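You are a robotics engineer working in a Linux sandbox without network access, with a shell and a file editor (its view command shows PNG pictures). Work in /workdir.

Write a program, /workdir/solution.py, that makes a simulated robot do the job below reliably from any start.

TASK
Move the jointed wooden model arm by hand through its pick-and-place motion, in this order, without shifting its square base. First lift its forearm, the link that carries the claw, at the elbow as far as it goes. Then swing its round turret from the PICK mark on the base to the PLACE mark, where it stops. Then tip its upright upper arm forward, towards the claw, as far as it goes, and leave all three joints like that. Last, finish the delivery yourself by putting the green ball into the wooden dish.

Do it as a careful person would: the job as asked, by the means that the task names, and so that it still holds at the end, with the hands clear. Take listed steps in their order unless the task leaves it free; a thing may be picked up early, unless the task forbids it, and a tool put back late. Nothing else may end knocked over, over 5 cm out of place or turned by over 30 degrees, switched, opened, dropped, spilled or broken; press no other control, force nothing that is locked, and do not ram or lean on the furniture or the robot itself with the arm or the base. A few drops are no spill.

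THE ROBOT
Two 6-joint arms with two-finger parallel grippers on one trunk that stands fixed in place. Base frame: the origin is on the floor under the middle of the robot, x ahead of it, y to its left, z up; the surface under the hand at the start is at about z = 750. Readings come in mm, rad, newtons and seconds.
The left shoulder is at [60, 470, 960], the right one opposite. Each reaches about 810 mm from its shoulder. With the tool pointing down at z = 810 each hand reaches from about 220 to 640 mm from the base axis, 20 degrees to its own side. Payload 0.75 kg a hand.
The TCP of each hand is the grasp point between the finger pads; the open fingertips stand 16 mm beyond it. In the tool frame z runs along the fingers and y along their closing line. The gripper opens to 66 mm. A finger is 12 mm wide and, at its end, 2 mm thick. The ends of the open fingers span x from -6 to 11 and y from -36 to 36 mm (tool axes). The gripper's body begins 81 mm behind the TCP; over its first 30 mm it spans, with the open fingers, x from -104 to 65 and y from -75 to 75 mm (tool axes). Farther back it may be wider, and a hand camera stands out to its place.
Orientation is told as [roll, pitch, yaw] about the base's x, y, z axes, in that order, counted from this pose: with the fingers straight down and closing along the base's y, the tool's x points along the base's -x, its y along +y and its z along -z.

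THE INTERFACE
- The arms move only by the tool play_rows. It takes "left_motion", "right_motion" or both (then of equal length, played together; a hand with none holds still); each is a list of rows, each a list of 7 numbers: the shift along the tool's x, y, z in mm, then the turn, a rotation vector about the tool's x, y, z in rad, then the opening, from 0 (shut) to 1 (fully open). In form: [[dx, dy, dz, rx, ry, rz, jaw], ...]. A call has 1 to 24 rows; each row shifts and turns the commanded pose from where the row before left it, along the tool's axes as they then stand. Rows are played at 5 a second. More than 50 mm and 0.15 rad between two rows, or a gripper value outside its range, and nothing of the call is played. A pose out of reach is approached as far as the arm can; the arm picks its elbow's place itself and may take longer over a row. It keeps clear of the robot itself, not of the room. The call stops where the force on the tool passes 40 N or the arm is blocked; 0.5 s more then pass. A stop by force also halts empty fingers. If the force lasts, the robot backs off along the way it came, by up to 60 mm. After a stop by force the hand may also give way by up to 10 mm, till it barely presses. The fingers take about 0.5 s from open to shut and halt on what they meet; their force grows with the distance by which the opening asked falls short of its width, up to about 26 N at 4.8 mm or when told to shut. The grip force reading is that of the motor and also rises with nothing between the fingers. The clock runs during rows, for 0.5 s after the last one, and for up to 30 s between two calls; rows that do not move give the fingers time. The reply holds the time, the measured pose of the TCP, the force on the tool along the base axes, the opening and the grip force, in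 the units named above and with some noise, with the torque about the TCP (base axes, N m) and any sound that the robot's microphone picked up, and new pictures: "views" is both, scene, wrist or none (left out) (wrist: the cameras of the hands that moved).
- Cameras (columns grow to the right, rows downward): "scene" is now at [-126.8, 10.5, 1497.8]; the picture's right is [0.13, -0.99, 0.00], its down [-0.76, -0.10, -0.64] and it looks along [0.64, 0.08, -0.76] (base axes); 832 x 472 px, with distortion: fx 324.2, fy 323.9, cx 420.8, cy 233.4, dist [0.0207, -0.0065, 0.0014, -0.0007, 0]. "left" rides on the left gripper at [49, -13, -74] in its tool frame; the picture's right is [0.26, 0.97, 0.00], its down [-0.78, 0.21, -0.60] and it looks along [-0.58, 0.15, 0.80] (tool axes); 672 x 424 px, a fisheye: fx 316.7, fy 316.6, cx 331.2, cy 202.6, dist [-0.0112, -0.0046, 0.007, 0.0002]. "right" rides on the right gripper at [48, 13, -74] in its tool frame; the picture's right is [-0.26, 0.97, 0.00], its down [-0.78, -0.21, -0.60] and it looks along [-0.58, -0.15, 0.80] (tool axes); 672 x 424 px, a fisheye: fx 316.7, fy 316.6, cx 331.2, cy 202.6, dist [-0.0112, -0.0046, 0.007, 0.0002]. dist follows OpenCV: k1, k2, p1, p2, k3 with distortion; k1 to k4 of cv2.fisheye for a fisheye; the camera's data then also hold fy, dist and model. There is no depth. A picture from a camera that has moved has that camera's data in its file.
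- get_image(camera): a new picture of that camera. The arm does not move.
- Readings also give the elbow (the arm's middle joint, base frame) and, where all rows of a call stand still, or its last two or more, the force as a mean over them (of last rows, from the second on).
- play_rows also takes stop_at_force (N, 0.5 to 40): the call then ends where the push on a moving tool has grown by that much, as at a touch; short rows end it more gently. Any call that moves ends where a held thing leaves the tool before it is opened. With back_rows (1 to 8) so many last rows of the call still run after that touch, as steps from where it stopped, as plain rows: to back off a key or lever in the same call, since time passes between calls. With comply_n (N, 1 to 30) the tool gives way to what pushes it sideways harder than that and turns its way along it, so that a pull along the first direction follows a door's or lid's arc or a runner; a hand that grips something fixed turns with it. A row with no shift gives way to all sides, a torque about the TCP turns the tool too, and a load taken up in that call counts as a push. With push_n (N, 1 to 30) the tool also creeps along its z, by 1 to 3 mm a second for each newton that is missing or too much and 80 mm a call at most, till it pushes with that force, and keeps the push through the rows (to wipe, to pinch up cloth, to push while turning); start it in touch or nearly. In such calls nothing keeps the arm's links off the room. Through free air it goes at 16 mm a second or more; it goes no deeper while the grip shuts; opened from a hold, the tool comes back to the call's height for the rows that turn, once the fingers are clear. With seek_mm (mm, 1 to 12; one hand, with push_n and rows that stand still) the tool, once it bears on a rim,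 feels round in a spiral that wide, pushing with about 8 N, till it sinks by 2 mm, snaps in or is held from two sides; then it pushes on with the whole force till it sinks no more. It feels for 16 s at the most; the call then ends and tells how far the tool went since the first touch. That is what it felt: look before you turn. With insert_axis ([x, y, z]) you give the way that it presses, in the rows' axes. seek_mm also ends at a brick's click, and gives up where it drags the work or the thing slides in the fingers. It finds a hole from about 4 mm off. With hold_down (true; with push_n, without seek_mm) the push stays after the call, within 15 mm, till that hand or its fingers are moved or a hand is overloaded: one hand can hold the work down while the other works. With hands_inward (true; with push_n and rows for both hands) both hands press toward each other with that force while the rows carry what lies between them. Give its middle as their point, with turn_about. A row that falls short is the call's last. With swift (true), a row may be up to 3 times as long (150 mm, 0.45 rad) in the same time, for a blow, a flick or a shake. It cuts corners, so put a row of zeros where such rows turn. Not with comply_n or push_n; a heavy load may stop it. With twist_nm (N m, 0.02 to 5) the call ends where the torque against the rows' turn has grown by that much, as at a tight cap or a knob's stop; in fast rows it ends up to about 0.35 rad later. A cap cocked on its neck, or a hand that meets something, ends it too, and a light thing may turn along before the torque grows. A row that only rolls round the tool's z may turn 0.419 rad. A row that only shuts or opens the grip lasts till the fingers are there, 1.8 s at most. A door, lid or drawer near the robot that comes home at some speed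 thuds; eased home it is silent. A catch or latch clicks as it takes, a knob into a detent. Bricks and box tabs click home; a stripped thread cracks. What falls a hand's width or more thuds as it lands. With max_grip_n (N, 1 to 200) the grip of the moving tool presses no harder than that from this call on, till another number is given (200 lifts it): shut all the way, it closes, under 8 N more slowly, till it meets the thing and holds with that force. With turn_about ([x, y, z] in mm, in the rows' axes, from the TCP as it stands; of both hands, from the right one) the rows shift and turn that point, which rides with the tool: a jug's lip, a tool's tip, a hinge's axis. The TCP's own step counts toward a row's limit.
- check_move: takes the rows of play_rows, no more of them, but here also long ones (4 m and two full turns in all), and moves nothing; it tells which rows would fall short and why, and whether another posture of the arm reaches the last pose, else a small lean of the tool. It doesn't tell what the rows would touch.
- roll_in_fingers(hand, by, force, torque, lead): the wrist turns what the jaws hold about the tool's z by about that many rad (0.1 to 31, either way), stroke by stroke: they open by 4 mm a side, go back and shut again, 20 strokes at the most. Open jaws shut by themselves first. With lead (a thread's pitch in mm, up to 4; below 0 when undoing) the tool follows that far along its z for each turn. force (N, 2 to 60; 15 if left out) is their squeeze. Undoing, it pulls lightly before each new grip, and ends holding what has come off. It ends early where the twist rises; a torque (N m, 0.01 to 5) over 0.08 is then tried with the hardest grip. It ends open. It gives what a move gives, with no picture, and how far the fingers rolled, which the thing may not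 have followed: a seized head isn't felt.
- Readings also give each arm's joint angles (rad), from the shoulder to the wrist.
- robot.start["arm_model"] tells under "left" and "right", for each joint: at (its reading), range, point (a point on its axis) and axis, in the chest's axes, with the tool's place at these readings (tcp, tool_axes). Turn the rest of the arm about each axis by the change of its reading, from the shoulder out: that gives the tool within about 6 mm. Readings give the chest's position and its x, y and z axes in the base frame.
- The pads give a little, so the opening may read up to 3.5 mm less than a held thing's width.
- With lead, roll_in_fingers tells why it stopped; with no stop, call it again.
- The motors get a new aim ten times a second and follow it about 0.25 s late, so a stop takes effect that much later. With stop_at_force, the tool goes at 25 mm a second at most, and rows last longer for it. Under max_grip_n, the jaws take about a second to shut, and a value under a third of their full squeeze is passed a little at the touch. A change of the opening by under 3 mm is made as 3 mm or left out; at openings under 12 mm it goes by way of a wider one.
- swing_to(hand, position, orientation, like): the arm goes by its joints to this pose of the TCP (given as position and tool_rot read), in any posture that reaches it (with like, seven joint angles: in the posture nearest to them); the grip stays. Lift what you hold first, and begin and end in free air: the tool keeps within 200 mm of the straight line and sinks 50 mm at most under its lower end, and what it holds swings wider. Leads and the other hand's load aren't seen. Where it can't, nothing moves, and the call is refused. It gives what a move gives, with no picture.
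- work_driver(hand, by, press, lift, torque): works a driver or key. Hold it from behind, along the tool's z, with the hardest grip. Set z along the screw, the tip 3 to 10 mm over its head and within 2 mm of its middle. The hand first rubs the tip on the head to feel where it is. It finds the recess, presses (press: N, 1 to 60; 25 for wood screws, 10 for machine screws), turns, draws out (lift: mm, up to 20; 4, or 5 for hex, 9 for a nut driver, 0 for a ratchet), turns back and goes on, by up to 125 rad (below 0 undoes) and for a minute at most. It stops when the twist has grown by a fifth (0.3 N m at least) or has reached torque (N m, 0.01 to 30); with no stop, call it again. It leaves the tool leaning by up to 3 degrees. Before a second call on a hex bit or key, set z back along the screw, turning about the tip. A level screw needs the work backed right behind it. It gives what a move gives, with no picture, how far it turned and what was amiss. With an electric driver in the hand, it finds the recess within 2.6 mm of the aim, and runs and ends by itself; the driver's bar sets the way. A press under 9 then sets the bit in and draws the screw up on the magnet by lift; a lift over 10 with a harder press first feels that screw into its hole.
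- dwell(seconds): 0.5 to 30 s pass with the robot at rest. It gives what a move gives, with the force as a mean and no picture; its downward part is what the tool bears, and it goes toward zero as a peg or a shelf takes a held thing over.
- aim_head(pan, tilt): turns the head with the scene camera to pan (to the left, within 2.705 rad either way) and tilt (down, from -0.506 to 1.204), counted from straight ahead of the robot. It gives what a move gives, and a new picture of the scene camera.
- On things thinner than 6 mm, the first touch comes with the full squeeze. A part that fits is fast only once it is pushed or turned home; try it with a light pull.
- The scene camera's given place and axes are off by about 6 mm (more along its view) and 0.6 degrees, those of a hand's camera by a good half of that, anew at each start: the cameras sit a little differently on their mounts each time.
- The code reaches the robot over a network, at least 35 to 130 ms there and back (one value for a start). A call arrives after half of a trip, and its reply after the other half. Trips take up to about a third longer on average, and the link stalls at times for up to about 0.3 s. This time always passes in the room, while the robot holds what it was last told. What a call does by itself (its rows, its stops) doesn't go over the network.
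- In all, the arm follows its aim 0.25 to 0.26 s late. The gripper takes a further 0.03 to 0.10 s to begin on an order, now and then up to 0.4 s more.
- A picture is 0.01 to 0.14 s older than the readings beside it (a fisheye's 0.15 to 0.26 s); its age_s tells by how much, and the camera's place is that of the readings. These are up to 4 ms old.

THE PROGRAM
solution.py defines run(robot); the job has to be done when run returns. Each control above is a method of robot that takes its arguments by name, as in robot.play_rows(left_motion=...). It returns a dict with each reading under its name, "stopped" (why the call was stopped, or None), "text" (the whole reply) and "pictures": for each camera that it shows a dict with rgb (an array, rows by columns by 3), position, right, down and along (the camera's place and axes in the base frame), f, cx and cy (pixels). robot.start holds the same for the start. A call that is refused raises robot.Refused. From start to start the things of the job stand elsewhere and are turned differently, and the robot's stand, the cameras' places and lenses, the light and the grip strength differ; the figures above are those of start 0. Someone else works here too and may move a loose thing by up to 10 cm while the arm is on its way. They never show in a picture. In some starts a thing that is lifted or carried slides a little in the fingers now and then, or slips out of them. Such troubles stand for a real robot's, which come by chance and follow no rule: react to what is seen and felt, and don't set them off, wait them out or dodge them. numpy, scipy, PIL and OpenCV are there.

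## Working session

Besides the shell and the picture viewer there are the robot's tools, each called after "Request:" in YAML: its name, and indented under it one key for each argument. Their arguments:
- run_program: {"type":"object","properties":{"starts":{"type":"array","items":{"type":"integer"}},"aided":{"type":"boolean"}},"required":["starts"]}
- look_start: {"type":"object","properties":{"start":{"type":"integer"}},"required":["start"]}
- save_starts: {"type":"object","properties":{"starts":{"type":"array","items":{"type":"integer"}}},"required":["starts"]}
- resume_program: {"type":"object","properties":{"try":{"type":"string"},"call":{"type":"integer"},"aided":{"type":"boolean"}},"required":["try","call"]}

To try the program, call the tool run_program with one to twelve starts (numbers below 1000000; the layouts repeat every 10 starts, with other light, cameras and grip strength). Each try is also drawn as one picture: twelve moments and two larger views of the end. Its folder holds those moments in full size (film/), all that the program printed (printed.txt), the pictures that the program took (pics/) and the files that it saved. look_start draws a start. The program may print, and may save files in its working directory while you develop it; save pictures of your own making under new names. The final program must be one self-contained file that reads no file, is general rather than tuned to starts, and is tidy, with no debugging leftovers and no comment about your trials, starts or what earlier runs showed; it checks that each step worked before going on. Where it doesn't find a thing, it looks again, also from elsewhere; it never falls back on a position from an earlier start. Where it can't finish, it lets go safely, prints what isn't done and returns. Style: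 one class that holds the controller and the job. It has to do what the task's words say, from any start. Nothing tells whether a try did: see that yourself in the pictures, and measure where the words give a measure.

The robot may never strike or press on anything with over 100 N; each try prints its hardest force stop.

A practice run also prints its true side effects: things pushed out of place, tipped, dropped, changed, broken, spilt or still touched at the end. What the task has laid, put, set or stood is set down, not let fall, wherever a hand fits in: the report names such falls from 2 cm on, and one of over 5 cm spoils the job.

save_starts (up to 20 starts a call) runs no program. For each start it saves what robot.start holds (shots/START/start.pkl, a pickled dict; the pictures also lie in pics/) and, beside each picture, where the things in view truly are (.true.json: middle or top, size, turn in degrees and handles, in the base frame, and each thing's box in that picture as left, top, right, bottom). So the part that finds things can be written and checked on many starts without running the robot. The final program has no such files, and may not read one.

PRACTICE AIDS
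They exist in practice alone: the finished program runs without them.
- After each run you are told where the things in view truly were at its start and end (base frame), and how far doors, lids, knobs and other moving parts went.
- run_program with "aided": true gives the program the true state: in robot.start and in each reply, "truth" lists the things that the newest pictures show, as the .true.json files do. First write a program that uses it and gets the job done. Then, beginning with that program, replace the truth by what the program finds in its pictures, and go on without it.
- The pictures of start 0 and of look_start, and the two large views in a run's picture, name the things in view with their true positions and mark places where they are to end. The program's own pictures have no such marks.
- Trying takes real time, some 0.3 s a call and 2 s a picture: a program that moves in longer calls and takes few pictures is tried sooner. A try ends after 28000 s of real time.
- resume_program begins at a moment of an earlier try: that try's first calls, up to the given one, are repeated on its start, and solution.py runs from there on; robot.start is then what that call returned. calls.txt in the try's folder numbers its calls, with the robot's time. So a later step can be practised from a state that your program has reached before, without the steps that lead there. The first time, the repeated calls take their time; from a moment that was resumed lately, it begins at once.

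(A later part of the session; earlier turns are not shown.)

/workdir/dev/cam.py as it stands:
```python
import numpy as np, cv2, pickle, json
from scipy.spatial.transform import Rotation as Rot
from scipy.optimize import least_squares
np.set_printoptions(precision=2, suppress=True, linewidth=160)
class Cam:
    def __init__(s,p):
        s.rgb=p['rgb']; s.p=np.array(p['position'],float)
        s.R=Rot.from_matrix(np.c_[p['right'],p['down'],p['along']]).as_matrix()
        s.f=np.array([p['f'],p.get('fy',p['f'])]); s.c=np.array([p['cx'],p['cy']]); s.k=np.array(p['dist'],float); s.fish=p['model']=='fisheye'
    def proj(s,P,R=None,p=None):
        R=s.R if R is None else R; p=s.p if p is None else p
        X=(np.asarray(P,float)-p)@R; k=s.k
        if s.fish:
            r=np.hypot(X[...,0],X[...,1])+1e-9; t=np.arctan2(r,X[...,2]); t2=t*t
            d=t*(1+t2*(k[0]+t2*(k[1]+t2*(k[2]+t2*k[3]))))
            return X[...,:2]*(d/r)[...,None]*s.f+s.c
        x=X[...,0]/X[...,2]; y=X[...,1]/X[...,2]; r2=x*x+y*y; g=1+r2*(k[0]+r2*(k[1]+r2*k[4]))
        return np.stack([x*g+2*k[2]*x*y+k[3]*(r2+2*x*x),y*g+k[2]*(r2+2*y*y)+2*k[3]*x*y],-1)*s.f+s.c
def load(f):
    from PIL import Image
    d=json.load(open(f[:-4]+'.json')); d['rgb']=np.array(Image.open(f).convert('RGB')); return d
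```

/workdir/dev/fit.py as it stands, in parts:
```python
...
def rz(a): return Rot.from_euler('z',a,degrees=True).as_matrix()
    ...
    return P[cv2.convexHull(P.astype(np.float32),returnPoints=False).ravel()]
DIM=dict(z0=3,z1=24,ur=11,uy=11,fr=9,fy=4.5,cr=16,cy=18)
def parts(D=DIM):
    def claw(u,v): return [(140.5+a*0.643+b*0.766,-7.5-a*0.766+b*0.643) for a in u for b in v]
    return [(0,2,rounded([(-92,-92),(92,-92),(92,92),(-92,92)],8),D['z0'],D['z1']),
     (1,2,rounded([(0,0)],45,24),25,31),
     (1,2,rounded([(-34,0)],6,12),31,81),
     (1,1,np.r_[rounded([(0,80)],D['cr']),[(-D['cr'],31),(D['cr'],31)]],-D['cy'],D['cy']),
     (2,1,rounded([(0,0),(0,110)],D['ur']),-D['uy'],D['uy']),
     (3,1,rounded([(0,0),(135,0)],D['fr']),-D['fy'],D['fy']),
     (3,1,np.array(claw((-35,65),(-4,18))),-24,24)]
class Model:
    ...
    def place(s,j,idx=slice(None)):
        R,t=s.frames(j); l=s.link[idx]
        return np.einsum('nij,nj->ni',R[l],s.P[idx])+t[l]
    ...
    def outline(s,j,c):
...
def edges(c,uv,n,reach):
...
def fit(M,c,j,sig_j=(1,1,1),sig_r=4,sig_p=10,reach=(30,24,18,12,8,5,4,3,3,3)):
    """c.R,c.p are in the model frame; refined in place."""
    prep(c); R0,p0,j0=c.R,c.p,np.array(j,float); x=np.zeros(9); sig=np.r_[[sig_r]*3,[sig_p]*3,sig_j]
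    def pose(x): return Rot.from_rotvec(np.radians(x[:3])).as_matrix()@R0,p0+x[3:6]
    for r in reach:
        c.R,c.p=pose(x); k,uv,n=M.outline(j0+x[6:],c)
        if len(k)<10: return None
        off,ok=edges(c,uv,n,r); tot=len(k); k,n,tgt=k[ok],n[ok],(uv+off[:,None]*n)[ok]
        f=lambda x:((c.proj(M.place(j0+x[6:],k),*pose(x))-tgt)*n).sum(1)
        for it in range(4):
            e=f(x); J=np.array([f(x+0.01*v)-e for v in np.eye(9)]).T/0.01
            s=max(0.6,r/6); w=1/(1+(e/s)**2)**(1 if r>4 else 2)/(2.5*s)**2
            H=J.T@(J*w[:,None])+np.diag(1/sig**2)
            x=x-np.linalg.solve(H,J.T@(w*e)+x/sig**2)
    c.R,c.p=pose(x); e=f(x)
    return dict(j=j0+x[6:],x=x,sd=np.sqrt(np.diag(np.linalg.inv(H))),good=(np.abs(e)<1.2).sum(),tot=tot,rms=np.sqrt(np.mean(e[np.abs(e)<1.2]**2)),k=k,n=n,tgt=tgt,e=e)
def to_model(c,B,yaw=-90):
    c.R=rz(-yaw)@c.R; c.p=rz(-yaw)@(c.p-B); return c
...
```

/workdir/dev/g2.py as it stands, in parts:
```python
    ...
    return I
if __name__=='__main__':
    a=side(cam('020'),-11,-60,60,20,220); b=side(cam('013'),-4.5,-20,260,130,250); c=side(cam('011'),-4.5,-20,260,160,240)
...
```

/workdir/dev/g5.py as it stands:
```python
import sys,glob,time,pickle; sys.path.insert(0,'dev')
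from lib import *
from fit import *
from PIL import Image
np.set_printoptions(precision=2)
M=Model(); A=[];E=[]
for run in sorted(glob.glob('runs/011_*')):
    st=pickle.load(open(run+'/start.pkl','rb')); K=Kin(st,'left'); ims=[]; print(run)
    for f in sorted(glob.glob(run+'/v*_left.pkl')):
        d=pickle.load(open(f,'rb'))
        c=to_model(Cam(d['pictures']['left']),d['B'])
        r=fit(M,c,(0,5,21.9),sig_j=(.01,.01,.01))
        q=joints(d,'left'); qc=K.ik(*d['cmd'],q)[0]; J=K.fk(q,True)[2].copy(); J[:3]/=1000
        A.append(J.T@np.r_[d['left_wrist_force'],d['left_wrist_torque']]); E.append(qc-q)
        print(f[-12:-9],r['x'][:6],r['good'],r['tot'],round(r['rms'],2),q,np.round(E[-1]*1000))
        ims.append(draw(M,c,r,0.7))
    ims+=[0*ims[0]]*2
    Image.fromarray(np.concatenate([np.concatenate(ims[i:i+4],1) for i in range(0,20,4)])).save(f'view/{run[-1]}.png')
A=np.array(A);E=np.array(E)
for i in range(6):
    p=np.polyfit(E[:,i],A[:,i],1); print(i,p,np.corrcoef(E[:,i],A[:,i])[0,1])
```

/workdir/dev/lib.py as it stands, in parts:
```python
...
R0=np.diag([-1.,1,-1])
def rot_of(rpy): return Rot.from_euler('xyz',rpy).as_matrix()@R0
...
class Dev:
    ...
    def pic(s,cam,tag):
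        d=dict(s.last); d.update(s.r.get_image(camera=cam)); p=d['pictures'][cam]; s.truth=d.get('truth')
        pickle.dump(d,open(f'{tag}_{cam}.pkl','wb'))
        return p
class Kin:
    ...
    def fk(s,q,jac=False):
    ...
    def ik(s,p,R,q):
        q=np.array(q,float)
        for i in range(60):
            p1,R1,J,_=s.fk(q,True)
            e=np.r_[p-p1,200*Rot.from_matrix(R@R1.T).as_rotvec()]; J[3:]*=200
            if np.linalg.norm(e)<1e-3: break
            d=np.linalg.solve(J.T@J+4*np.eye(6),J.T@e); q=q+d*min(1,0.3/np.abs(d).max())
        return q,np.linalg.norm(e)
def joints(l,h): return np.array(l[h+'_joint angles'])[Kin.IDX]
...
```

```bash
cd /workdir; sed -i 's/010_/011_/; s/ims+=\[0\*ims\[0\]\]\*2/ims+=[0*ims[0]]*2/; s/range(0,16,4)/range(0,20,4)/' dev/g5.py; python dev/g5.py
```

```text
runs/011_start1
v00 [-1.34 -2.06  1.2  -4.49  1.96  5.04] 188 296 0.29 [ 1.06  0.48  1.72  1.5  -1.    2.14] [ 2. -5. -3. -4. -6.  4.]
v01 [-1.35 -2.09  0.92 -5.62  1.29  4.02] 165 299 0.35 [ 1.01  0.73  1.57  1.19 -1.15  2.36] [ -2.  -3. -15.  -5.  -9.  -4.]
v02 [-1.24 -2.2   1.14 -2.19  1.79  4.9 ] 199 297 0.41 [ 1.03  0.73  1.58  1.2  -1.17  1.58] [  2. -20.  -1.  -4.  -1.  -2.]
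v03 [-1.26 -2.27  0.94  0.06  1.8   4.01] 155 271 0.27 [ 1.03  0.78  1.47  1.23 -1.15  0.73] [  2.  -6. -11.  -5.  -2.  -2.]
v04 [-1.35 -1.98  1.01 -5.25  0.98  4.5 ] 186 301 0.32 [ 1.04  0.65  1.71  1.21 -1.19  2.38] [  2. -46.   6. -10.  -7.  14.]
v05 [-1.63 -1.75  1.34 -6.76  2.8   4.55] 155 294 0.45 [ 0.86  0.56  1.98  0.62 -1.02  2.79] [ -1. -42.   3.  -4.  -3.   0.]
v06 [-1.66 -1.55  1.55 -5.12  3.28  5.78] 164 276 0.34 [ 0.74  0.52  2.07  0.26 -1.    2.48] [ -2. -40.   1.  -2.  -0.  -7.]
v07 [-1.51 -1.16  1.57 -4.27  2.76  5.64] 184 281 0.41 [ 0.53  0.5   2.1  -0.31 -1.01  2.27] [ -1. -38.  -1.  -0.  -5.  -6.]
v08 [-1.26 -1.13  1.59 -5.36  0.96  4.2 ] 149 290 0.38 [ 0.36  0.51  2.02 -0.8  -1.1   2.01] [ -3.  -5. -10.   4.  -7.  -8.]
v09 [-1.08  0.63  1.74 -2.7   5.22  4.84] 51 124 0.39 [ 0.28  0.57  1.9  -0.9  -1.1  -1.05] [-2. -9. -8.  4. -3. -3.]
v10 [-1.43 -0.79  1.38 -8.33  5.57  5.13] 141 250 0.37 [ 0.29  0.57  1.92 -0.87 -1.1  -2.65] [ -1. -23.   2.  -2.  -6.   1.]
v11 [-1.26 -0.58  1.33 -9.36  7.24  4.82] 116 250 0.34 [ 0.2   0.67  1.7  -1.24 -1.24 -2.06] [-2. -7. -9.  5. -9.  6.]
v12 [-1.2  -0.5   1.24 -8.51  7.    5.54] 161 246 0.29 [ 0.14  0.85  1.32 -1.5  -1.45 -2.16] [ -3.  -5. -14.   4.  -8.  -0.]
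v13 [-1.17 -0.49  1.21 -8.55  8.39  3.72] 148 231 0.31 [ 0.14  0.85  1.31 -1.5  -1.45 -1.46] [ -3. -10.  -4.   7.  -2.   5.]
v14 [-1.11 -0.62  1.39 -7.84  7.15  6.92] 182 265 0.36 [ 0.07  0.81  1.18 -1.72 -1.45 -1.92] [ -2. -48. -11.   6.   2.  -8.]
v15 [-1.59 -0.95  1.51 -7.62  5.24  5.79] 170 276 0.41 [ 0.43  0.35  2.11 -0.54 -0.73 -2.44] [  3. -41.   4.   2.  -0.  -2.]
v16 [ -0.65  -1.76   1.5  -10.35  -5.93  -1.52] 120 236 0.37 [ 0.81  0.46  2.12  0.53 -1.06 -2.21] [  4.  -3. -14.   7. -10.   5.]
v17 [-1.09 -2.17  0.69 -6.92 -2.04 -2.66] 97 192 0.37 [ 1.02  0.61  1.81  1.15 -1.21 -2.23] [  3.  -5. -11.  -0.  -2.  -0.]
runs/011_start14
v00 [-2.9   1.17 -3.28 10.13 11.22 -0.46] 202 296 0.31 [ 1.11  0.31  2.01  1.46 -1.05  2.28] [ 3. -5.  4. -2. -7.  4.]
v01 [-3.55  1.99 -2.07  8.46 12.1  -2.88] 187 301 0.37 [ 1.05  0.57  1.9   1.16 -1.24  2.52] [ -0.  -4. -14.  -2.  -7.  -2.]
v02 [-3.69  1.83 -1.89  9.23 10.84 -5.02] 193 272 0.42 [ 1.07  0.57  1.9   1.18 -1.26  1.74] [  2. -16.   5.  -5.  -5.  -6.]
v03 [-3.54  1.7  -2.14  9.01  7.06 -6.82] 157 279 0.31 [ 1.07  0.61  1.82  1.19 -1.24  0.9 ] [  4.  -2. -15.  -2.  -1.  -5.]
v04 [-3.61  2.   -1.89  8.91 12.04 -2.9 ] 208 302 0.36 [ 1.09  0.49  2.01  1.19 -1.27  2.52] [  3. -43.   4.  -5.  -7.   1.]
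v05 [-2.72  3.18 -0.77  5.1  10.5  -4.57] 195 294 0.44 [ 0.88  0.43  2.26  0.58 -1.15  2.88] [ -0. -38.   2.   2.  -4.   2.]
v06 [-2.23  3.69 -0.2   4.36 10.93 -5.72] 176 256 0.38 [ 0.73  0.39  2.35  0.23 -1.14  2.52] [ -3. -37.   4.  -2.  -2.   2.]
v07 [-0.9   4.31  0.55  1.26 11.54 -8.25] 206 270 0.39 [ 0.47  0.38  2.37 -0.35 -1.16  2.24] [ -8. -39.  -6.  -9.   1.   2.]
v08 [ 0.45  4.33  1.59 -1.53 13.46 -9.27] 170 271 0.44 [ 0.26  0.39  2.27 -0.85 -1.23  1.94] [ -3.  -3. -11.  -1.  -8.  -3.]
v09 [ 0.38  0.46  1.28 -1.87  2.63 -1.42] 11 124 0.25 [ 0.18  0.45  2.15 -0.96 -1.22 -1.13] [-1. -5. -6.  6. -6. -1.]
v10 [ 0.91  4.06  1.7  -1.54 12.51 -5.51] 162 248 0.32 [ 0.19  0.45  2.17 -0.93 -1.22 -2.72] [  2. -20.   1.   3.  -5.   2.]
v11 [ 2.17  3.71  2.23 -2.78 15.04 -2.1 ] 128 244 0.4 [ 0.09  0.54  1.96 -1.29 -1.35 -2.17] [-2. -6. -7.  4. -8. -1.]
v12 [ 2.91  2.5   2.88 -2.   15.85 -3.02] 197 244 0.35 [ 0.05  0.7   1.62 -1.54 -1.53 -2.31] [ -3.  -5. -12.   0.  -8.   2.]
v13 [-0.14  3.43 -1.37  4.58 -6.9  -0.84] 26 223 0.34 [ 0.05  0.7   1.62 -1.54 -1.53 -1.61] [-3. -8. -7.  4. -6.  3.]
v14 [ 1.87  1.89  1.01 -3.59 -7.24 -0.52] 54 262 0.48 [-0.03  0.64  1.49 -1.74 -1.51 -2.08] [ -3. -44. -12.   0.   2.  -5.]
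v15 [-0.44  4.56  0.79 -0.76 12.68 -1.66] 181 273 0.45 [ 0.34  0.19  2.36 -0.61 -0.85 -2.45] [  4. -39.   6.  10.   1.   1.]
v16 [-2.58  3.36 -0.2  -0.14  8.17 -3.13] 109 232 0.38 [ 0.82  0.34  2.39  0.51 -1.19 -2.13] [ 4. -3. -8.  3. -7.  9.]
v17 [-3.46  1.87 -1.62  2.69  8.22 -4.13] 95 193 0.4 [ 1.07  0.48  2.1   1.14 -1.3  -2.09] [  2.  -7. -11.   0.  -3.  -1.]
runs/011_start2
v00 [-1.18 -1.54  1.46 -6.01  8.91  3.51] 194 295 0.33 [ 0.92  0.27  2.08  1.3  -0.93  2.34] [ 1. -4.  3. -4. -1.  6.]
v01 [-1.14 -1.46  1.34 -7.04  8.39  4.37] 151 278 0.36 [ 0.88  0.55  1.94  1.   -1.16  2.59] [ -4.  -4.  -8. -13. -11.   6.]
v02 [-1.16 -1.61  1.5  -3.23  9.76  3.42] 201 290 0.42 [ 0.89  0.55  1.96  1.01 -1.18  1.82] [  1. -19.   3.  -6.  -7.  -1.]
v03 [-1.28 -1.66  1.14 -2.25  9.49  0.69] 149 266 0.29 [ 0.91  0.58  1.88  1.03 -1.16  1.  ] [  1.  -9. -11.  -2.   1. -12.]
v04 [-1.1  -1.36  1.46 -6.58  8.07  4.88] 184 299 0.37 [ 0.9   0.45  2.08  1.01 -1.19  2.61] [  0. -34.  -2.   0.  -7.  -3.]
v05 [-1.33 -1.24  1.68 -6.09  8.78  5.38] 151 292 0.42 [ 0.65  0.42  2.26  0.34 -1.1   2.98] [ -0. -32.   0.  -2.  -3.   3.]
v06 [ 0.16 -2.63  1.38 -9.27 -3.64  3.45] 122 273 0.46 [ 0.49  0.41  2.3  -0.04 -1.1   2.64] [  1. -35.   3.   3.  -2.  -7.]
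v07 [-1.56 -0.95  1.82 -0.24  7.38  5.28] 189 275 0.35 [ 0.25  0.41  2.26 -0.59 -1.15  2.37] [ -4. -11. -10.  -5.  -4.  -3.]
v08 [-1.51 -0.83  1.65  0.63  5.37  3.67] 134 290 0.47 [ 0.09  0.47  2.11 -1.05 -1.25  2.07] [ -3.  -4.  -8.   7.  -9. -11.]
v09 [-6.53 -2.46  1.23 -1.12  4.36  1.6 ] 15 114 0.52 [ 0.02  0.54  1.96 -1.12 -1.25 -0.99] [ -0. -10.  -3.   6.  -1.  -5.]
v10 [-1.16 -0.91  1.69 -4.21  7.38  7.38] 150 246 0.38 [ 0.04  0.54  2.   -1.1  -1.25 -2.59] [  2. -27.   1.   0.  -4.  -1.]
v11 [-1.05 -1.28  1.65 -5.83  7.32  5.17] 109 241 0.37 [-0.03  0.65  1.74 -1.41 -1.4  -2.04] [ -4.  -7.  -5.   5. -10.  -1.]
v12 [-1.12 -0.95  1.36 -3.43  6.18  7.98] 145 235 0.44 [-0.06  0.84  1.34 -1.61 -1.61 -2.17] [ -0.  -7. -10.   7.  -5.  -0.]
v13 [-1.11 -0.9   1.48 -4.36  9.13  7.3 ] 150 227 0.32 [-0.06  0.84  1.33 -1.61 -1.62 -1.47] [ -0. -10.  -1.   7.  -3.   3.]
v14 [-0.96 -1.1   1.41 -3.15  5.83  9.17] 167 266 0.38 [-0.12  0.82  1.15 -1.78 -1.62 -1.94] [ -3. -47.  -0.   6.  -1.  -6.]
v15 [-1.27 -1.14  1.91 -5.53  9.19  6.05] 193 274 0.48 [ 0.13  0.27  2.22 -0.87 -0.89 -2.28] [  6. -31.  -0.   9.  -1.  -6.]
v16 [ -0.68  -1.15   2.28 -11.12   1.92   1.56] 95 236 0.37 [ 0.57  0.35  2.36  0.24 -1.14 -2.03] [ 4. -3. -3.  4. -7.  6.]
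v17 [ -0.63  -1.72   1.37 -12.93   3.08  -2.3 ] 93 189 0.38 [ 0.87  0.45  2.15  0.95 -1.22 -2.02] [ 2. -5. -7.  2. -8.  5.]
runs/011_start6
v00 [-3.59  0.39  0.81 -3.18  7.45 -2.97] 191 296 0.3 [ 1.19  0.14  2.27  1.47 -1.12  2.38] [ 3. -0.  1. -6. -7.  6.]
v01 [-3.45  0.88  2.04 -5.01  8.84 -3.63] 175 297 0.31 [ 1.11  0.43  2.17  1.18 -1.33  2.64] [ -3.   3. -11. -11.  -6.   6.]
v02 [-3.31  0.72  2.46 -5.94 10.23 -3.92] 175 285 0.38 [ 1.13  0.43  2.18  1.19 -1.35  1.86] [ 4. -8.  3. -3. -8.  1.]
v03 [-3.18  0.78  2.26 -7.27  9.8  -2.82] 141 253 0.28 [ 1.13  0.47  2.1   1.2  -1.33  1.04] [  1.  -1. -13.   0.  -0.  -4.]
v04 [-3.47  0.96  2.11 -4.6   8.56 -3.56] 226 302 0.39 [ 1.16  0.35  2.28  1.22 -1.36  2.63] [  1. -38.   8.  -2.  -5.   7.]
v05 [-2.12  1.63  2.73 -6.42  8.9  -2.97] 174 294 0.43 [ 0.91  0.31  2.52  0.59 -1.28  2.96] [ -0. -37.   9.  -5.   2.  -1.]
v06 [  0.05   0.96   2.91 -10.95   0.86  -4.42] 132 274 0.4 [ 0.71  0.28  2.6   0.19 -1.29  2.57] [  3. -38.   5.   6.   3. -10.]
v07 [ 0.05  2.1   3.59 -7.2  12.9  -2.76] 155 266 0.39 [ 0.36  0.27  2.62 -0.45 -1.3   2.23] [ -0. -29. -13.   2.  -2.  -5.]
v08 [ 1.16  2.08  3.58 -6.84 15.98  0.66] 137 256 0.42 [ 0.12  0.29  2.49 -0.97 -1.35  1.87] [ -4.  -1. -10.   1.  -4.  -2.]
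v09 [ 4.94  2.07  2.59 -0.02 -1.98  0.07] 28 134 0.35 [ 0.03  0.35  2.36 -1.06 -1.34 -1.2 ] [ 1. -6. -3.  3. -2.  3.]
v10 [  1.39   1.46   3.59 -10.32   8.64  -2.84] 158 248 0.25 [ 0.04  0.35  2.38 -1.04 -1.35 -2.78] [  5. -19.   5.   5.  -3.  -2.]
v11 [  2.21   0.95   3.49 -10.88   8.95  -0.16] 131 245 0.29 [-0.04  0.44  2.17 -1.39 -1.45 -2.26] [ -4.   0.  -9.   3. -15.   3.]
v12 [ 2.69 -0.05  3.61 -9.69 10.49  0.2 ] 208 246 0.38 [-0.07  0.58  1.86 -1.63 -1.61 -2.43] [ -5.  -0. -13.   2. -10.  -5.]
v13 [  2.69  -0.06   3.32 -11.45  10.85   2.35] 133 247 0.28 [-0.07  0.59  1.85 -1.63 -1.61 -1.74] [-3. -5. -5.  5. -7. -0.]
v14 [  2.95  -0.59   2.99 -10.17  10.5    2.13] 233 267 0.34 [-0.14  0.51  1.72 -1.8  -1.59 -2.2 ] [ -5. -40.  -8.   6.  -1.  -5.]
v15 [ 0.08  2.1   2.73 -8.05  8.44  2.34] 178 274 0.41 [ 0.2   0.04  2.58 -0.73 -0.96 -2.44] [  5. -34.   8.   7.   1.   1.]
v16 [-0.97  1.56  2.77 -9.56 -1.56 -1.61] 123 254 0.39 [ 0.84  0.23  2.65  0.51 -1.33 -2.06] [ -2.  -1. -13.  -4.  -1.   9.]
v17 [-2.67  0.7   0.99 -8.53  2.58 -2.79] 103 197 0.44 [ 1.13  0.35  2.36  1.17 -1.38 -1.98] [  5.   1. -11.   3. -10.   4.]
0 [-338.28    0.32] -0.5496780726608406
1 [-186.2    -3.02] -0.9531020506294355
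2 [-123.94    0.06] -0.6738774951342578
3 [-22.98  -0.2 ] -0.1442319775448862
4 [176.85   0.53] 0.3765389203728854
5 [-5.94 -0.  ] -0.5854169121918098
```

```bash
cd /workdir; cat > dev/g7.py <<'EOF'
import sys,glob,time,pickle; sys.path.insert(0,'dev')
from lib import *
import fit as FT
from fit import *
from scipy.optimize import least_squares
np.set_printoptions(precision=2)
# refine the dimensions over many views
D0=dict(z0=3,z1=24,ur=11,uy=11,fr=9,fy=4.5,cr=16,cy=18)
V=[]
M=Model()
for f in sorted(glob.glob('runs/01[01]_*/v*_left.pkl')):
    d=pickle.load(open(f,'rb')); c=to_model(Cam(d['pictures']['left']),d['B'])
    r=fit(M,c,(0,5,21.9),sig_j=(.01,.01,.01))
    if r and r['good']>0.55*r['tot']: V.append((f,c))
print(len(V))
pickle.dump([(f,c.R,c.p) for f,c in V],open('/tmp/V.pkl','wb'))
# residual by part and outward direction, in mm
from collections import defaultdict
S=defaultdict(list)
for f,c in V:
    k,uv,n=M.outline((0,5,21.9),c); off,ok=edges(c,uv,n,6)
    P=M.place((0,5,21.9),k); dist=np.linalg.norm(P-c.p,axis=1)
    for i in np.flatnonzero(ok):
        p=M.P[k[i]]; part=M.part[k[i]]
        if part==0: key=(0,'top' if p[2]>23 else 'bot' if p[2]<4 else 'v', 'corner' if min(abs(p[0]),abs(p[1]))>92 else '')
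        elif part==4: key=(4,'end' if p[2]>110 else 'x%+d'%np.sign(p[0]),'y%+d'%np.sign(p[1]))
        elif part==5: key=(5,'z%+d'%np.sign(p[2]),'y%+d'%np.sign(p[1]),int(p[0]//45))
        else: key=(part,)
        S[key].append(off[i]*dist[i]/c.f[0])
for k in sorted(S,key=str): print(k,len(S[k]),np.percentile(S[k],[10,25,50,75,90]))
EOF
python dev/g7.py
```

```text
80
(0, 'bot', '') 2360 [-0.64 -0.22 -0.04  0.06  0.27]
(0, 'bot', 'corner') 121 [-4.83  0.    0.31  0.57  0.96]
(0, 'top', '') 7232 [-0.39 -0.15  0.    0.16  0.36]
(0, 'top', 'corner') 469 [-0.42  0.01  0.32  0.65  1.14]
(0, 'v', '') 48 [-0.07  0.01  0.32  0.76  1.62]
(0, 'v', 'corner') 333 [-2.   -0.25  0.45  0.78  1.36]
(4, 'end', 'y+0') 27 [-1.61 -0.88 -0.4  -0.09  0.12]
(4, 'end', 'y+1') 385 [-1.18 -0.52  0.06  0.66  0.99]
(4, 'end', 'y-1') 137 [-0.4  -0.18 -0.06  0.05  0.84]
(4, 'x+1', 'y+1') 338 [-2.03 -1.12 -0.47 -0.06  0.78]
(4, 'x+1', 'y-1') 813 [-0.16 -0.03  0.12  0.71  1.01]
(4, 'x-1', 'y+0') 5 [-0.54 -0.41 -0.05  0.13  0.19]
(4, 'x-1', 'y+1') 971 [-0.19 -0.05  0.07  0.24  0.51]
(4, 'x-1', 'y-1') 546 [-0.21 -0.08  0.01  0.14  0.27]
(5, 'z+1', 'y+1', 0) 536 [-2.53 -0.31  0.35  0.8   1.11]
(5, 'z+1', 'y+1', 1) 541 [-3.65 -3.08 -0.32  0.49  0.95]
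(5, 'z+1', 'y+1', 2) 162 [-5.42 -3.9  -3.26 -2.49  0.41]
(5, 'z+1', 'y-1', 0) 61 [-1.6  -1.5  -0.15  0.09  0.16]
(5, 'z+1', 'y-1', 1) 41 [-0.06 -0.01  0.02  0.11  0.16]
(5, 'z+1', 'y-1', 2) 3 [0.08 0.08 0.08 0.14 0.18]
(5, 'z-1', 'y+1', 0) 4 [-1.54 -1.53 -1.41 -0.65  0.5 ]
(5, 'z-1', 'y+1', 1) 20 [-3.16 -1.59 -1.27  1.33  1.37]
(5, 'z-1', 'y-1', 0) 495 [-0.23 -0.06  0.04  0.19  0.45]
(5, 'z-1', 'y-1', 1) 641 [-0.12  0.    0.08  0.27  0.64]
(5, 'z-1', 'y-1', 2) 327 [-0.1   0.04  0.19  0.35  0.85]
(np.int64(3),) 15 [-3.22 -0.85  0.39  0.48  0.57]
```

```bash
cd /workdir; sed -i 's/DIM=dict(z0=3,z1=24,ur=11,uy=11,fr=9,fy=4.5,cr=16,cy=18)/DIM=dict(z0=3,z1=24,ur=11,uy=11.2,fr=9.1,fy=5,cr=16,cy=18)/; s/rounded(\[(-92,-92),(92,-92),(92,92),(-92,92)\],8)/rounded([(-94,-94),(94,-94),(94,94),(-94,94)],6)/; s/return dict(j=j0+x\[6:\],x=x,/return dict(H=H-np.diag(1\/sig**2),j=j0+x[6:],x=x,/' dev/fit.py
cat > dev/g8.py <<'EOF'
import sys,glob,time,pickle; sys.path.insert(0,'dev')
from lib import *
from fit import *
from scipy.optimize import least_squares
np.set_printoptions(precision=2)
M=Model(); W=rz(-90)
def grav(K,q):
    p,R,J,P=K.fk(q,True); A=J[3:].T
    pts=[(1,(P[1]+P[2])/2,.8),(2,P[2]*.6+P[4]*.4,.8),(3,P[2]*.2+P[4]*.8,.4),(5,p-120*R[:,2],.9)]
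    t=np.zeros(6)
    for l,c,m in pts:
        for i in range(l+1): t[i]+=np.cross(c-P[i],(0,0,-9.81e-3*m))@A[i]
    return t
def predict(K,v,x):
    q=v['q']+np.radians(x[:6])+np.radians(np.r_[0,x[15:19],0])*v['g']+np.radians(x[19:25])*v['s']
    p,R=K.fk(q); p0,R0=K.fk(v['q'])
    Rc=R@R0.T@v['R0']@Rot.from_rotvec(np.radians(x[6:9])).as_matrix(); pc=p+R@(R0.T@(v['p0']-p0)+x[9:12])
    Y=rz(x[25])
    return Y@W.T@Rc,Y@W.T@(pc-v['B']-x[12:15])
def err(K,v,x):
    R,p=predict(K,v,x); return np.r_[np.degrees(Rot.from_matrix(v['R']@R.T).as_rotvec()),v['p']-p]
def solve(K,V,sig):
    f=lambda z:np.concatenate([v['L']@err(K,v,z*sig) for v in V]+[z])
    return least_squares(f,np.zeros(len(sig)),loss='soft_l1',f_scale=2).x*sig
if __name__=='__main__':
  for run in sorted(glob.glob('runs/011_*')):
    st=pickle.load(open(run+'/start.pkl','rb')); K=Kin(st,'left'); print(run); V=[]
    for f in sorted(glob.glob(run+'/v*_left.pkl')+glob.glob(run.replace('011','010')+'/v*_left.pkl')):
        d=pickle.load(open(f,'rb')); c=Cam(d['pictures']['left']); q=K.ik(np.array(d['left_position']),rot_of(d['left_tool_rot']),joints(d,'left'))[0]
        g=grav(K,q); V.append(dict(f=f,c=c,q=q,g=g,s=np.tanh(g/0.1),R0=c.R,p0=c.p,B=d['B']))
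    sig=np.r_[[2]*6,[.5]*3,[4]*3,[1]*3,[.3]*4,[1e-3]*6,.2]
    x=None
    for it in range(3):
        G=[]
        for v in V:
            c=v['c']; c.R,c.p=predict(K,v,np.zeros(26) if x is None else x)
            r=fit(M,c,(0,5,21.9),sig_j=(.01,.01,.01),**({} if x is None else dict(reach=(8,6,4,3,3,3))))
            if r and r['good']>0.5*r['tot']:
                C=np.linalg.inv(r['H'][:6,:6]+1e-3*np.eye(6))+np.diag([.1**2]*3+[.4**2]*3)
                v.update(R=c.R,p=c.p,L=np.linalg.cholesky(np.linalg.inv(C)).T,n=(r['good'],r['tot'])); G.append(v)
        x=solve(K,G,sig)
    pickle.dump((K,G),open(f'/tmp/G{run.split("start")[1]}.pkl','wb'))
    print('off',x[:6],'mount',x[6:12],'base',x[12:15],x[25],'sag',x[15:19])
    for v in G: print(v['f'][5:8],v['f'][-12:-9],err(K,v,x),v['n'],round(np.linalg.norm(v['L']@err(K,v,x)),1),v['g'])
EOF
python dev/g8.py
```

```text
runs/011_start1
off [-0.41  0.02 -0.24  1.1   0.35  1.27] mount [-0.17 -0.   -0.15  3.73 -1.12 -3.82] base [-0.55  0.21 -1.53] -0.0525672222012688 sag [ 0.   -0.02  0.39  0.33]
010 v00 [-0.06  0.08 -0.03 -0.09  0.6   0.26] (np.int64(199), 295) 0.9 [ 0.    8.42  4.15  0.48 -0.29  0.  ]
010 v01 [ 0.03 -0.01 -0.02 -0.07  0.06 -0.32] (np.int64(186), 286) 0.6 [ 0.    9.22  3.56  0.41 -0.55  0.  ]
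010 v02 [-0.14 -0.02 -0.02  0.03  0.52  0.2 ] (np.int64(134), 227) 0.8 [ 0.    9.24  3.56  0.4  -0.55 -0.  ]
010 v03 [-0.1  -0.02  0.07  0.07  0.58 -0.13] (np.int64(176), 261) 0.9 [ 0.    9.39  3.53  0.4  -0.55  0.  ]
010 v04 [-0.01  0.07 -0.06 -0.02  0.   -0.11] (np.int64(161), 290) 0.7 [ 0.    9.45  3.59  0.39 -0.51  0.  ]
010 v06 [-0.07  0.1  -0.    0.48  0.04  0.31] (np.int64(142), 240) 0.7 [ 0.    8.41  3.2   0.03 -0.69  0.  ]
010 v07 [-0.54  0.38 -0.06  1.5   1.88  1.85] (np.int64(152), 241) 2.0 [ 0.    8.4   3.2   0.03 -0.69  0.  ]
010 v08 [-0.11  0.14  0.02  0.79  0.41  0.43] (np.int64(153), 249) 1.0 [ 0.    8.4   3.2   0.02 -0.69  0.  ]
010 v09 [-0.55  0.27  0.15  1.74  1.78  1.84] (np.int64(141), 216) 1.9 [ 0.    8.39  3.2   0.02 -0.69  0.  ]
010 v10 [ 0.14  0.01  0.48  0.39 -2.26  0.75] (np.int64(197), 274) 3.1 [ 0.    7.16  4.21  0.03 -0.6   0.  ]
010 v11 [-0.05  0.46  0.02  1.07 -2.98  4.37] (np.int64(203), 285) 8.0 [ 0.    9.74  4.53  0.55 -0.07  0.  ]
010 v12 [-0.    0.11  0.02 -0.04 -0.22  0.24] (np.int64(220), 303) 1.1 [ 0.    9.71  4.29  0.57 -0.22  0.  ]
010 v13 [-0.04  0.1   0.02  0.01  0.59  0.32] (np.int64(208), 288) 1.4 [ 0.   11.75  4.44  0.6   0.08  0.  ]
011 v00 [-0.04  0.08 -0.01  0.11  0.5   0.35] (np.int64(195), 301) 0.8 [0.   8.71 4.   0.48 0.37 0.  ]
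011 v01 [-0.01 -0.03 -0.   -0.15  0.08 -0.04] (np.int64(180), 303) 0.3 [0.   9.77 3.77 0.45 0.51 0.  ]
011 v02 [-0.06 -0.06  0.06  0.06  0.18  0.06] (np.int64(211), 299) 0.7 [0.   9.71 3.7  0.45 0.51 0.  ]
011 v03 [-0.18 -0.08 -0.08 -0.39  0.2   0.72] (np.int64(159), 275) 1.4 [ 0.   10.1   3.9   0.47  0.48 -0.  ]
011 v04 [ 0.02  0.03 -0.02 -0.12 -0.26  0.04] (np.int64(197), 306) 0.5 [0.   9.16 3.56 0.43 0.53 0.  ]
011 v05 [-0.01 -0.   -0.03 -0.13  0.24  0.1 ] (np.int64(167), 298) 0.4 [0.   8.35 3.17 0.2  0.66 0.  ]
011 v06 [ 0.   -0.11  0.07  0.17  0.22 -0.23] (np.int64(167), 278) 1.2 [0.   7.98 3.06 0.08 0.7  0.  ]
011 v07 [-0.23  0.01 -0.11  0.06  1.19  0.64] (np.int64(199), 284) 1.3 [ 0.    7.83  2.99 -0.09  0.69  0.  ]
011 v08 [-0.17 -0.07 -0.15 -0.63  0.86  0.01] (np.int64(163), 292) 1.3 [ 0.    8.02  3.14 -0.26  0.64 -0.  ]
011 v10 [-0.06  0.02 -0.11  0.42  0.57 -0.32] (np.int64(155), 253) 1.1 [ 0.    8.46  3.26 -0.29  0.62  0.  ]
011 v11 [-0.08 -0.08 -0.07 -0.27  0.69 -0.64] (np.int64(132), 252) 1.0 [ 0.    9.17  3.48 -0.44  0.53  0.  ]
011 v12 [ 0.01 -0.28 -0.05 -1.04 -0.07 -1.73] (np.int64(164), 249) 1.3 [ 0.   10.33  3.84 -0.58  0.4   0.  ]
011 v13 [ 0.04 -0.34  0.08 -1.29 -0.35 -1.57] (np.int64(149), 234) 1.7 [ 0.   10.36  3.85 -0.58  0.4   0.  ]
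011 v14 [ 0.05 -0.16 -0.09 -0.39  0.27 -0.8 ] (np.int64(182), 268) 1.1 [ 0.   10.52  4.16 -0.63  0.28  0.  ]
011 v15 [-0.2   0.26 -0.04  1.56  0.8   1.24] (np.int64(185), 280) 1.3 [ 0.    7.39  3.52 -0.15  0.65  0.  ]
011 v17 [ 0.21 -0.16 -0.82 -3.72 -1.36 -1.1 ] (np.int64(100), 194) 1.5 [0.   8.79 3.36 0.4  0.56 0.  ]
runs/011_start14
off [-0.25  0.39 -0.7   0.35  3.91 -2.43] mount [-0.05  0.05  0.13  1.94  0.15 -1.64] base [-7.02  0.72 -0.81] -0.2149410675896477 sag [-0.   -0.05  0.38  0.23]
011 v00 [-0.1   0.22  0.11 -0.01  0.73  0.89] (np.int64(221), 301) 2.5 [ 0.    7.26  3.63  0.45  0.44 -0.  ]
011 v01 [-0.15  0.07  0.09  0.54  0.48  0.45] (np.int64(205), 304) 1.4 [ 0.    8.4   3.18  0.38  0.58 -0.  ]
011 v02 [-0.13  0.    0.01 -0.05  0.32  0.32] (np.int64(198), 277) 0.8 [ 0.    8.37  3.16  0.38  0.58 -0.  ]
011 v03 [-0.13 -0.08 -0.01  0.57 -0.2   0.42] (np.int64(165), 281) 1.9 [ 0.    8.71  3.31  0.41  0.56 -0.  ]
011 v04 [-0.13  0.08  0.21  0.93  0.55  0.42] (np.int64(226), 305) 1.7 [ 0.    7.77  3.02  0.37  0.59 -0.  ]
011 v05 [ 0.06 -0.01  0.06 -0.32 -0.44  0.01] (np.int64(205), 299) 1.0 [ 0.    6.97  2.59  0.16  0.68 -0.  ]
011 v06 [-0.05 -0.06  0.05 -0.03  0.39  0.23] (np.int64(179), 258) 1.0 [ 0.    6.62  2.49  0.06  0.7  -0.  ]
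011 v07 [-0.01 -0.06 -0.09 -0.52  0.27 -0.49] (np.int64(218), 274) 1.2 [ 0.    6.5   2.39 -0.08  0.7  -0.  ]
011 v08 [-0.09 -0.1  -0.13 -0.89  0.67 -0.53] (np.int64(172), 275) 1.8 [ 0.    6.75  2.58 -0.23  0.66 -0.  ]
011 v10 [ 0.1  -0.18  0.01 -0.53 -0.42 -1.07] (np.int64(177), 250) 1.1 [ 0.    7.22  2.71 -0.26  0.65 -0.  ]
011 v11 [ 0.04  0.06 -0.07  0.13  0.26  0.41] (np.int64(129), 247) 0.6 [ 0.    8.01  2.96 -0.4   0.58 -0.  ]
011 v12 [-0.09 -0.24 -0.01 -0.69  0.56 -1.34] (np.int64(200), 249) 1.5 [ 0.    9.21  3.34 -0.51  0.48 -0.  ]
011 v13 [ 0.04 -0.11  0.08 -0.31  0.06 -0.49] (np.int64(174), 255) 0.9 [ 0.    9.23  3.34 -0.51  0.48 -0.  ]
011 v14 [-0.08 -0.16 -0.17 -0.15  0.52 -1.22] (np.int64(240), 271) 1.8 [ 0.    9.37  3.79 -0.58  0.37 -0.  ]
011 v15 [ 0.07  0.01 -0.06  0.28 -0.63 -0.34] (np.int64(181), 275) 1.6 [ 0.    5.99  3.16 -0.17  0.65 -0.  ]
011 v17 [-0.05  0.   -0.22 -1.09 -0.43  0.7 ] (np.int64(98), 193) 1.8 [0.   7.43 2.76 0.33 0.62 0.  ]
runs/011_start2
off [-0.6  -0.03  0.13  1.39  0.34  0.98] mount [ 0.05  0.04 -0.08  5.02  0.82  2.13] base [-2.13  0.3  -2.33] -0.1590685783381922 sag [ 0.01 -0.    0.04  0.11]
010 v00 [ 0.05  0.07  0.02  0.08  0.13 -0.08] (np.int64(210), 293) 0.8 [ 0.    6.71  3.9   0.39 -0.39 -0.  ]
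010 v01 [ 0.03  0.01 -0.04 -0.28  0.27 -0.43] (np.int64(170), 259) 1.1 [ 0.    7.81  3.02  0.29 -0.63 -0.  ]
010 v02 [-0.02  0.05  0.13  0.7   0.44  0.16] (np.int64(116), 222) 1.1 [ 0.    7.82  3.02  0.29 -0.63  0.  ]
010 v03 [-0.1  -0.06  0.04 -0.05  1.07 -0.03] (np.int64(171), 251) 1.2 [ 0.    7.98  2.96  0.27 -0.64  0.  ]
010 v04 [-0.06  0.11 -0.1  -0.25  0.25  0.55] (np.int64(154), 294) 1.1 [ 0.    8.05  3.02  0.27 -0.61 -0.  ]
010 v06 [ 0.04  0.03  0.19  0.41 -0.96  0.16] (np.int64(138), 264) 1.7 [ 0.    7.39  2.79  0.02 -0.69 -0.  ]
010 v07 [ 0.05 -0.01  0.1   0.06 -0.98  0.03] (np.int64(137), 265) 1.5 [ 0.    7.39  2.79  0.02 -0.69 -0.  ]
010 v08 [ 0.09  0.    0.12  0.07 -1.16  0.08] (np.int64(135), 265) 1.7 [ 0.    7.38  2.79  0.02 -0.69 -0.  ]
010 v09 [-0.21  0.14  0.02  0.95  1.04  0.19] (np.int64(136), 218) 1.4 [ 0.    7.38  2.8   0.02 -0.69 -0.  ]
010 v10 [-0.02  0.22  0.03  0.   -2.05  3.12] (np.int64(184), 277) 5.6 [ 0.    5.93  4.08  0.04 -0.6  -0.  ]
010 v11 [-0.01  0.45  0.    1.68 -2.57  3.5 ] (np.int64(201), 284) 6.7 [ 0.    8.63  4.34  0.54 -0.14 -0.  ]
010 v12 [ 0.09  0.08  0.02  0.09 -0.61 -0.29] (np.int64(222), 306) 1.1 [ 0.    8.69  4.04  0.55 -0.29 -0.  ]
010 v13 [-0.   -0.01 -0.04  0.06  0.01  0.03] (np.int64(191), 252) 0.3 [ 0.   11.6   4.33  0.58  0.02 -0.  ]
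011 v00 [ 0.01  0.01 -0.02 -0.11  0.47 -0.17] (np.int64(200), 298) 0.8 [ 0.    7.01  3.66  0.39  0.47 -0.  ]
011 v01 [-0.05 -0.03 -0.03 -0.31  0.63 -0.42] (np.int64(164), 283) 1.3 [ 0.    8.26  3.2   0.33  0.6  -0.  ]
011 v02 [-0.07 -0.1   0.04 -0.07  0.98 -0.07] (np.int64(208), 291) 1.6 [0.   8.21 3.13 0.33 0.61 0.  ]
011 v03 [-0.13 -0.14 -0.17 -0.61  0.66  0.63] (np.int64(155), 269) 1.4 [0.   8.56 3.28 0.35 0.59 0.  ]
011 v04 [ 0.02  0.03  0.02  0.01  0.25 -0.16] (np.int64(198), 305) 0.7 [ 0.    7.55  3.02  0.31  0.62 -0.  ]
011 v05 [-0.09  0.01 -0.08  0.02  0.86 -0.04] (np.int64(156), 296) 1.1 [ 0.    7.05  2.68  0.09  0.7  -0.  ]
011 v06 [-0.02 -0.05  0.09  0.28  0.42 -0.2 ] (np.int64(141), 273) 1.0 [ 0.    6.86  2.61 -0.01  0.7  -0.  ]
011 v07 [-0.11  0.   -0.03  0.3   1.04 -0.03] (np.int64(195), 279) 1.5 [ 0.    6.93  2.68 -0.16  0.68  0.  ]
011 v10 [-0.08  0.2  -0.2   0.87  0.96  0.67] (np.int64(162), 248) 1.1 [ 0.    7.99  2.96 -0.34  0.61 -0.  ]
011 v12 [ 0.08 -0.02 -0.15  0.14 -0.05 -0.28] (np.int64(145), 237) 1.2 [ 0.   10.12  3.67 -0.58  0.4  -0.  ]
011 v13 [ 0.04 -0.05 -0.1  -0.37  0.16 -0.14] (np.int64(150), 236) 0.8 [ 0.   10.15  3.69 -0.58  0.4  -0.  ]
011 v14 [-0.05  0.03 -0.14 -0.16  0.75  0.52] (np.int64(170), 269) 1.0 [ 0.   10.46  4.07 -0.63  0.28 -0.  ]
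011 v15 [-0.16 -0.01 -0.09 -0.27  0.96  0.33] (np.int64(191), 279) 1.4 [ 0.    6.65  3.27 -0.25  0.61 -0.  ]
011 v17 [ 0.42 -0.21 -0.93 -4.32 -1.61 -1.72] (np.int64(97), 191) 1.4 [ 0.    7.31  2.79  0.27  0.64 -0.  ]
runs/011_start6
off [-0.84 -0.27 -0.31  2.62  1.62 -1.97] mount [-0.42 -0.17 -0.02 -1.07  0.46 -1.08] base [-2.76  0.25 -0.97] -0.2513839396391853 sag [ 0.01 -0.02  0.61  0.6 ]
010 v00 [-0.01  0.06 -0.06 -0.49  0.72  0.35] (np.int64(254), 294) 1.6 [ 0.    5.34  3.58  0.44 -0.42 -0.  ]
010 v01 [ 0.02 -0.04  0.03 -0.16  0.02 -0.56] (np.int64(219), 258) 1.1 [ 0.    6.46  2.38  0.28 -0.64 -0.  ]
010 v02 [-0.11 -0.01 -0.03  0.05  0.33  0.23] (np.int64(112), 205) 0.6 [ 0.    6.49  2.38  0.27 -0.65 -0.  ]
010 v03 [-0.07 -0.04  0.08  0.25  0.6  -0.33] (np.int64(147), 247) 1.1 [ 0.    6.68  2.3   0.26 -0.65 -0.  ]
010 v04 [-0.34  0.32  0.12  1.05  1.07  1.  ] (np.int64(169), 292) 2.0 [ 0.    6.73  2.36  0.26 -0.63 -0.  ]
010 v05 [ 0.33 -0.3   0.11 -0.61 -2.59 -0.72] (np.int64(151), 277) 3.1 [ 0.    5.85  2.06  0.08 -0.68 -0.  ]
010 v06 [-0.35  0.2  -0.11  0.86  1.41  1.21] (np.int64(156), 246) 1.6 [ 0.    5.8   2.04  0.02 -0.69 -0.  ]
010 v07 [-0.37  0.21 -0.11  0.88  1.44  1.29] (np.int64(156), 246) 1.7 [ 0.    5.79  2.03  0.02 -0.69 -0.  ]
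010 v08 [-0.33  0.19 -0.12  0.82  1.37  1.16] (np.int64(155), 246) 1.6 [ 0.    5.78  2.03  0.01 -0.69 -0.  ]
010 v09 [-0.67  0.15  0.08  1.52  2.04  2.24] (np.int64(129), 211) 2.1 [ 0.    5.77  2.03  0.02 -0.69 -0.  ]
010 v10 [-0.   -0.05  0.24  0.14 -1.32  0.38] (np.int64(219), 273) 2.0 [ 0.    3.87  4.    0.04 -0.61 -0.  ]
010 v11 [-0.19  0.54 -0.01  1.14 -1.64  4.11] (np.int64(211), 285) 7.8 [ 0.    6.84  4.04  0.52 -0.23 -0.  ]
010 v12 [-0.09  0.16 -0.04  0.19  0.35  0.65] (np.int64(216), 301) 1.5 [ 0.    7.05  3.64  0.52 -0.38  0.  ]
010 v13 [-0.32  0.05 -0.03 -0.42  2.1   0.41] (np.int64(141), 223) 2.9 [ 0.   10.23  4.22  0.56 -0.22 -0.  ]
011 v00 [-0.09  0.03 -0.08 -0.19  0.82  0.68] (np.int64(199), 299) 1.3 [ 0.    5.76  3.28  0.42  0.49 -0.  ]
011 v01 [-0.1  -0.02 -0.03 -0.25  0.43 -0.1 ] (np.int64(188), 301) 0.8 [ 0.    7.03  2.62  0.32  0.62 -0.  ]
011 v02 [-0.17 -0.13  0.11 -0.13  1.03  0.41] (np.int64(192), 286) 1.6 [ 0.    7.    2.58  0.32  0.62 -0.  ]
011 v03 [-0.25 -0.07 -0.08 -0.43  0.84  1.28] (np.int64(143), 257) 2.3 [ 0.    7.37  2.74  0.34  0.61 -0.  ]
011 v04 [-0.03 -0.02  0.01  0.01 -0.   -0.03] (np.int64(231), 305) 0.3 [ 0.    6.41  2.5   0.32  0.63 -0.  ]
011 v05 [-0.02 -0.14 -0.05 -0.22  0.23 -0.51] (np.int64(174), 298) 1.3 [ 0.    5.65  1.99  0.12  0.69 -0.  ]
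011 v06 [-0.1  -0.11  0.13  0.39  0.96 -0.18] (np.int64(148), 269) 2.0 [ 0.    5.28  1.86  0.03  0.7  -0.  ]
011 v07 [-0.04 -0.17 -0.07 -0.48  0.61 -0.44] (np.int64(162), 270) 1.7 [ 0.    5.17  1.79 -0.07  0.7  -0.  ]
011 v10 [ 0.19 -0.3  -0.06 -0.93 -0.35 -1.66] (np.int64(170), 249) 1.6 [ 0.    6.08  2.17 -0.23  0.66 -0.  ]
011 v11 [ 0.2  -0.49 -0.07 -1.7  -0.75 -2.56] (np.int64(135), 249) 2.8 [ 0.    6.89  2.46 -0.35  0.61  0.  ]
011 v12 [ 0.09 -0.6  -0.04 -1.95 -0.09 -2.81] (np.int64(212), 250) 2.9 [ 0.    8.15  2.87 -0.45  0.54 -0.  ]
011 v13 [ 0.07 -0.57  0.   -2.09 -0.06 -2.6 ] (np.int64(139), 248) 3.1 [ 0.    8.18  2.87 -0.45  0.54  0.  ]
011 v14 [-0.   -0.5  -0.13 -1.6   0.38 -2.57] (np.int64(228), 271) 2.5 [ 0.    8.35  3.46 -0.54  0.44 -0.  ]
011 v15 [-0.18  0.29 -0.13  1.29  1.03  1.22] (np.int64(189), 276) 1.3 [ 0.    4.6   2.83 -0.19  0.65  0.  ]
011 v16 [-0.28  0.6   0.56  1.49 -2.15  3.23] (np.int64(129), 253) 5.8 [0.   4.88 1.8  0.09 0.7  0.  ]
011 v17 [ 0.03 -0.24 -0.94 -3.4  -0.72 -0.69] (np.int64(108), 197) 2.4 [0.   6.07 2.18 0.27 0.65 0.  ]
```

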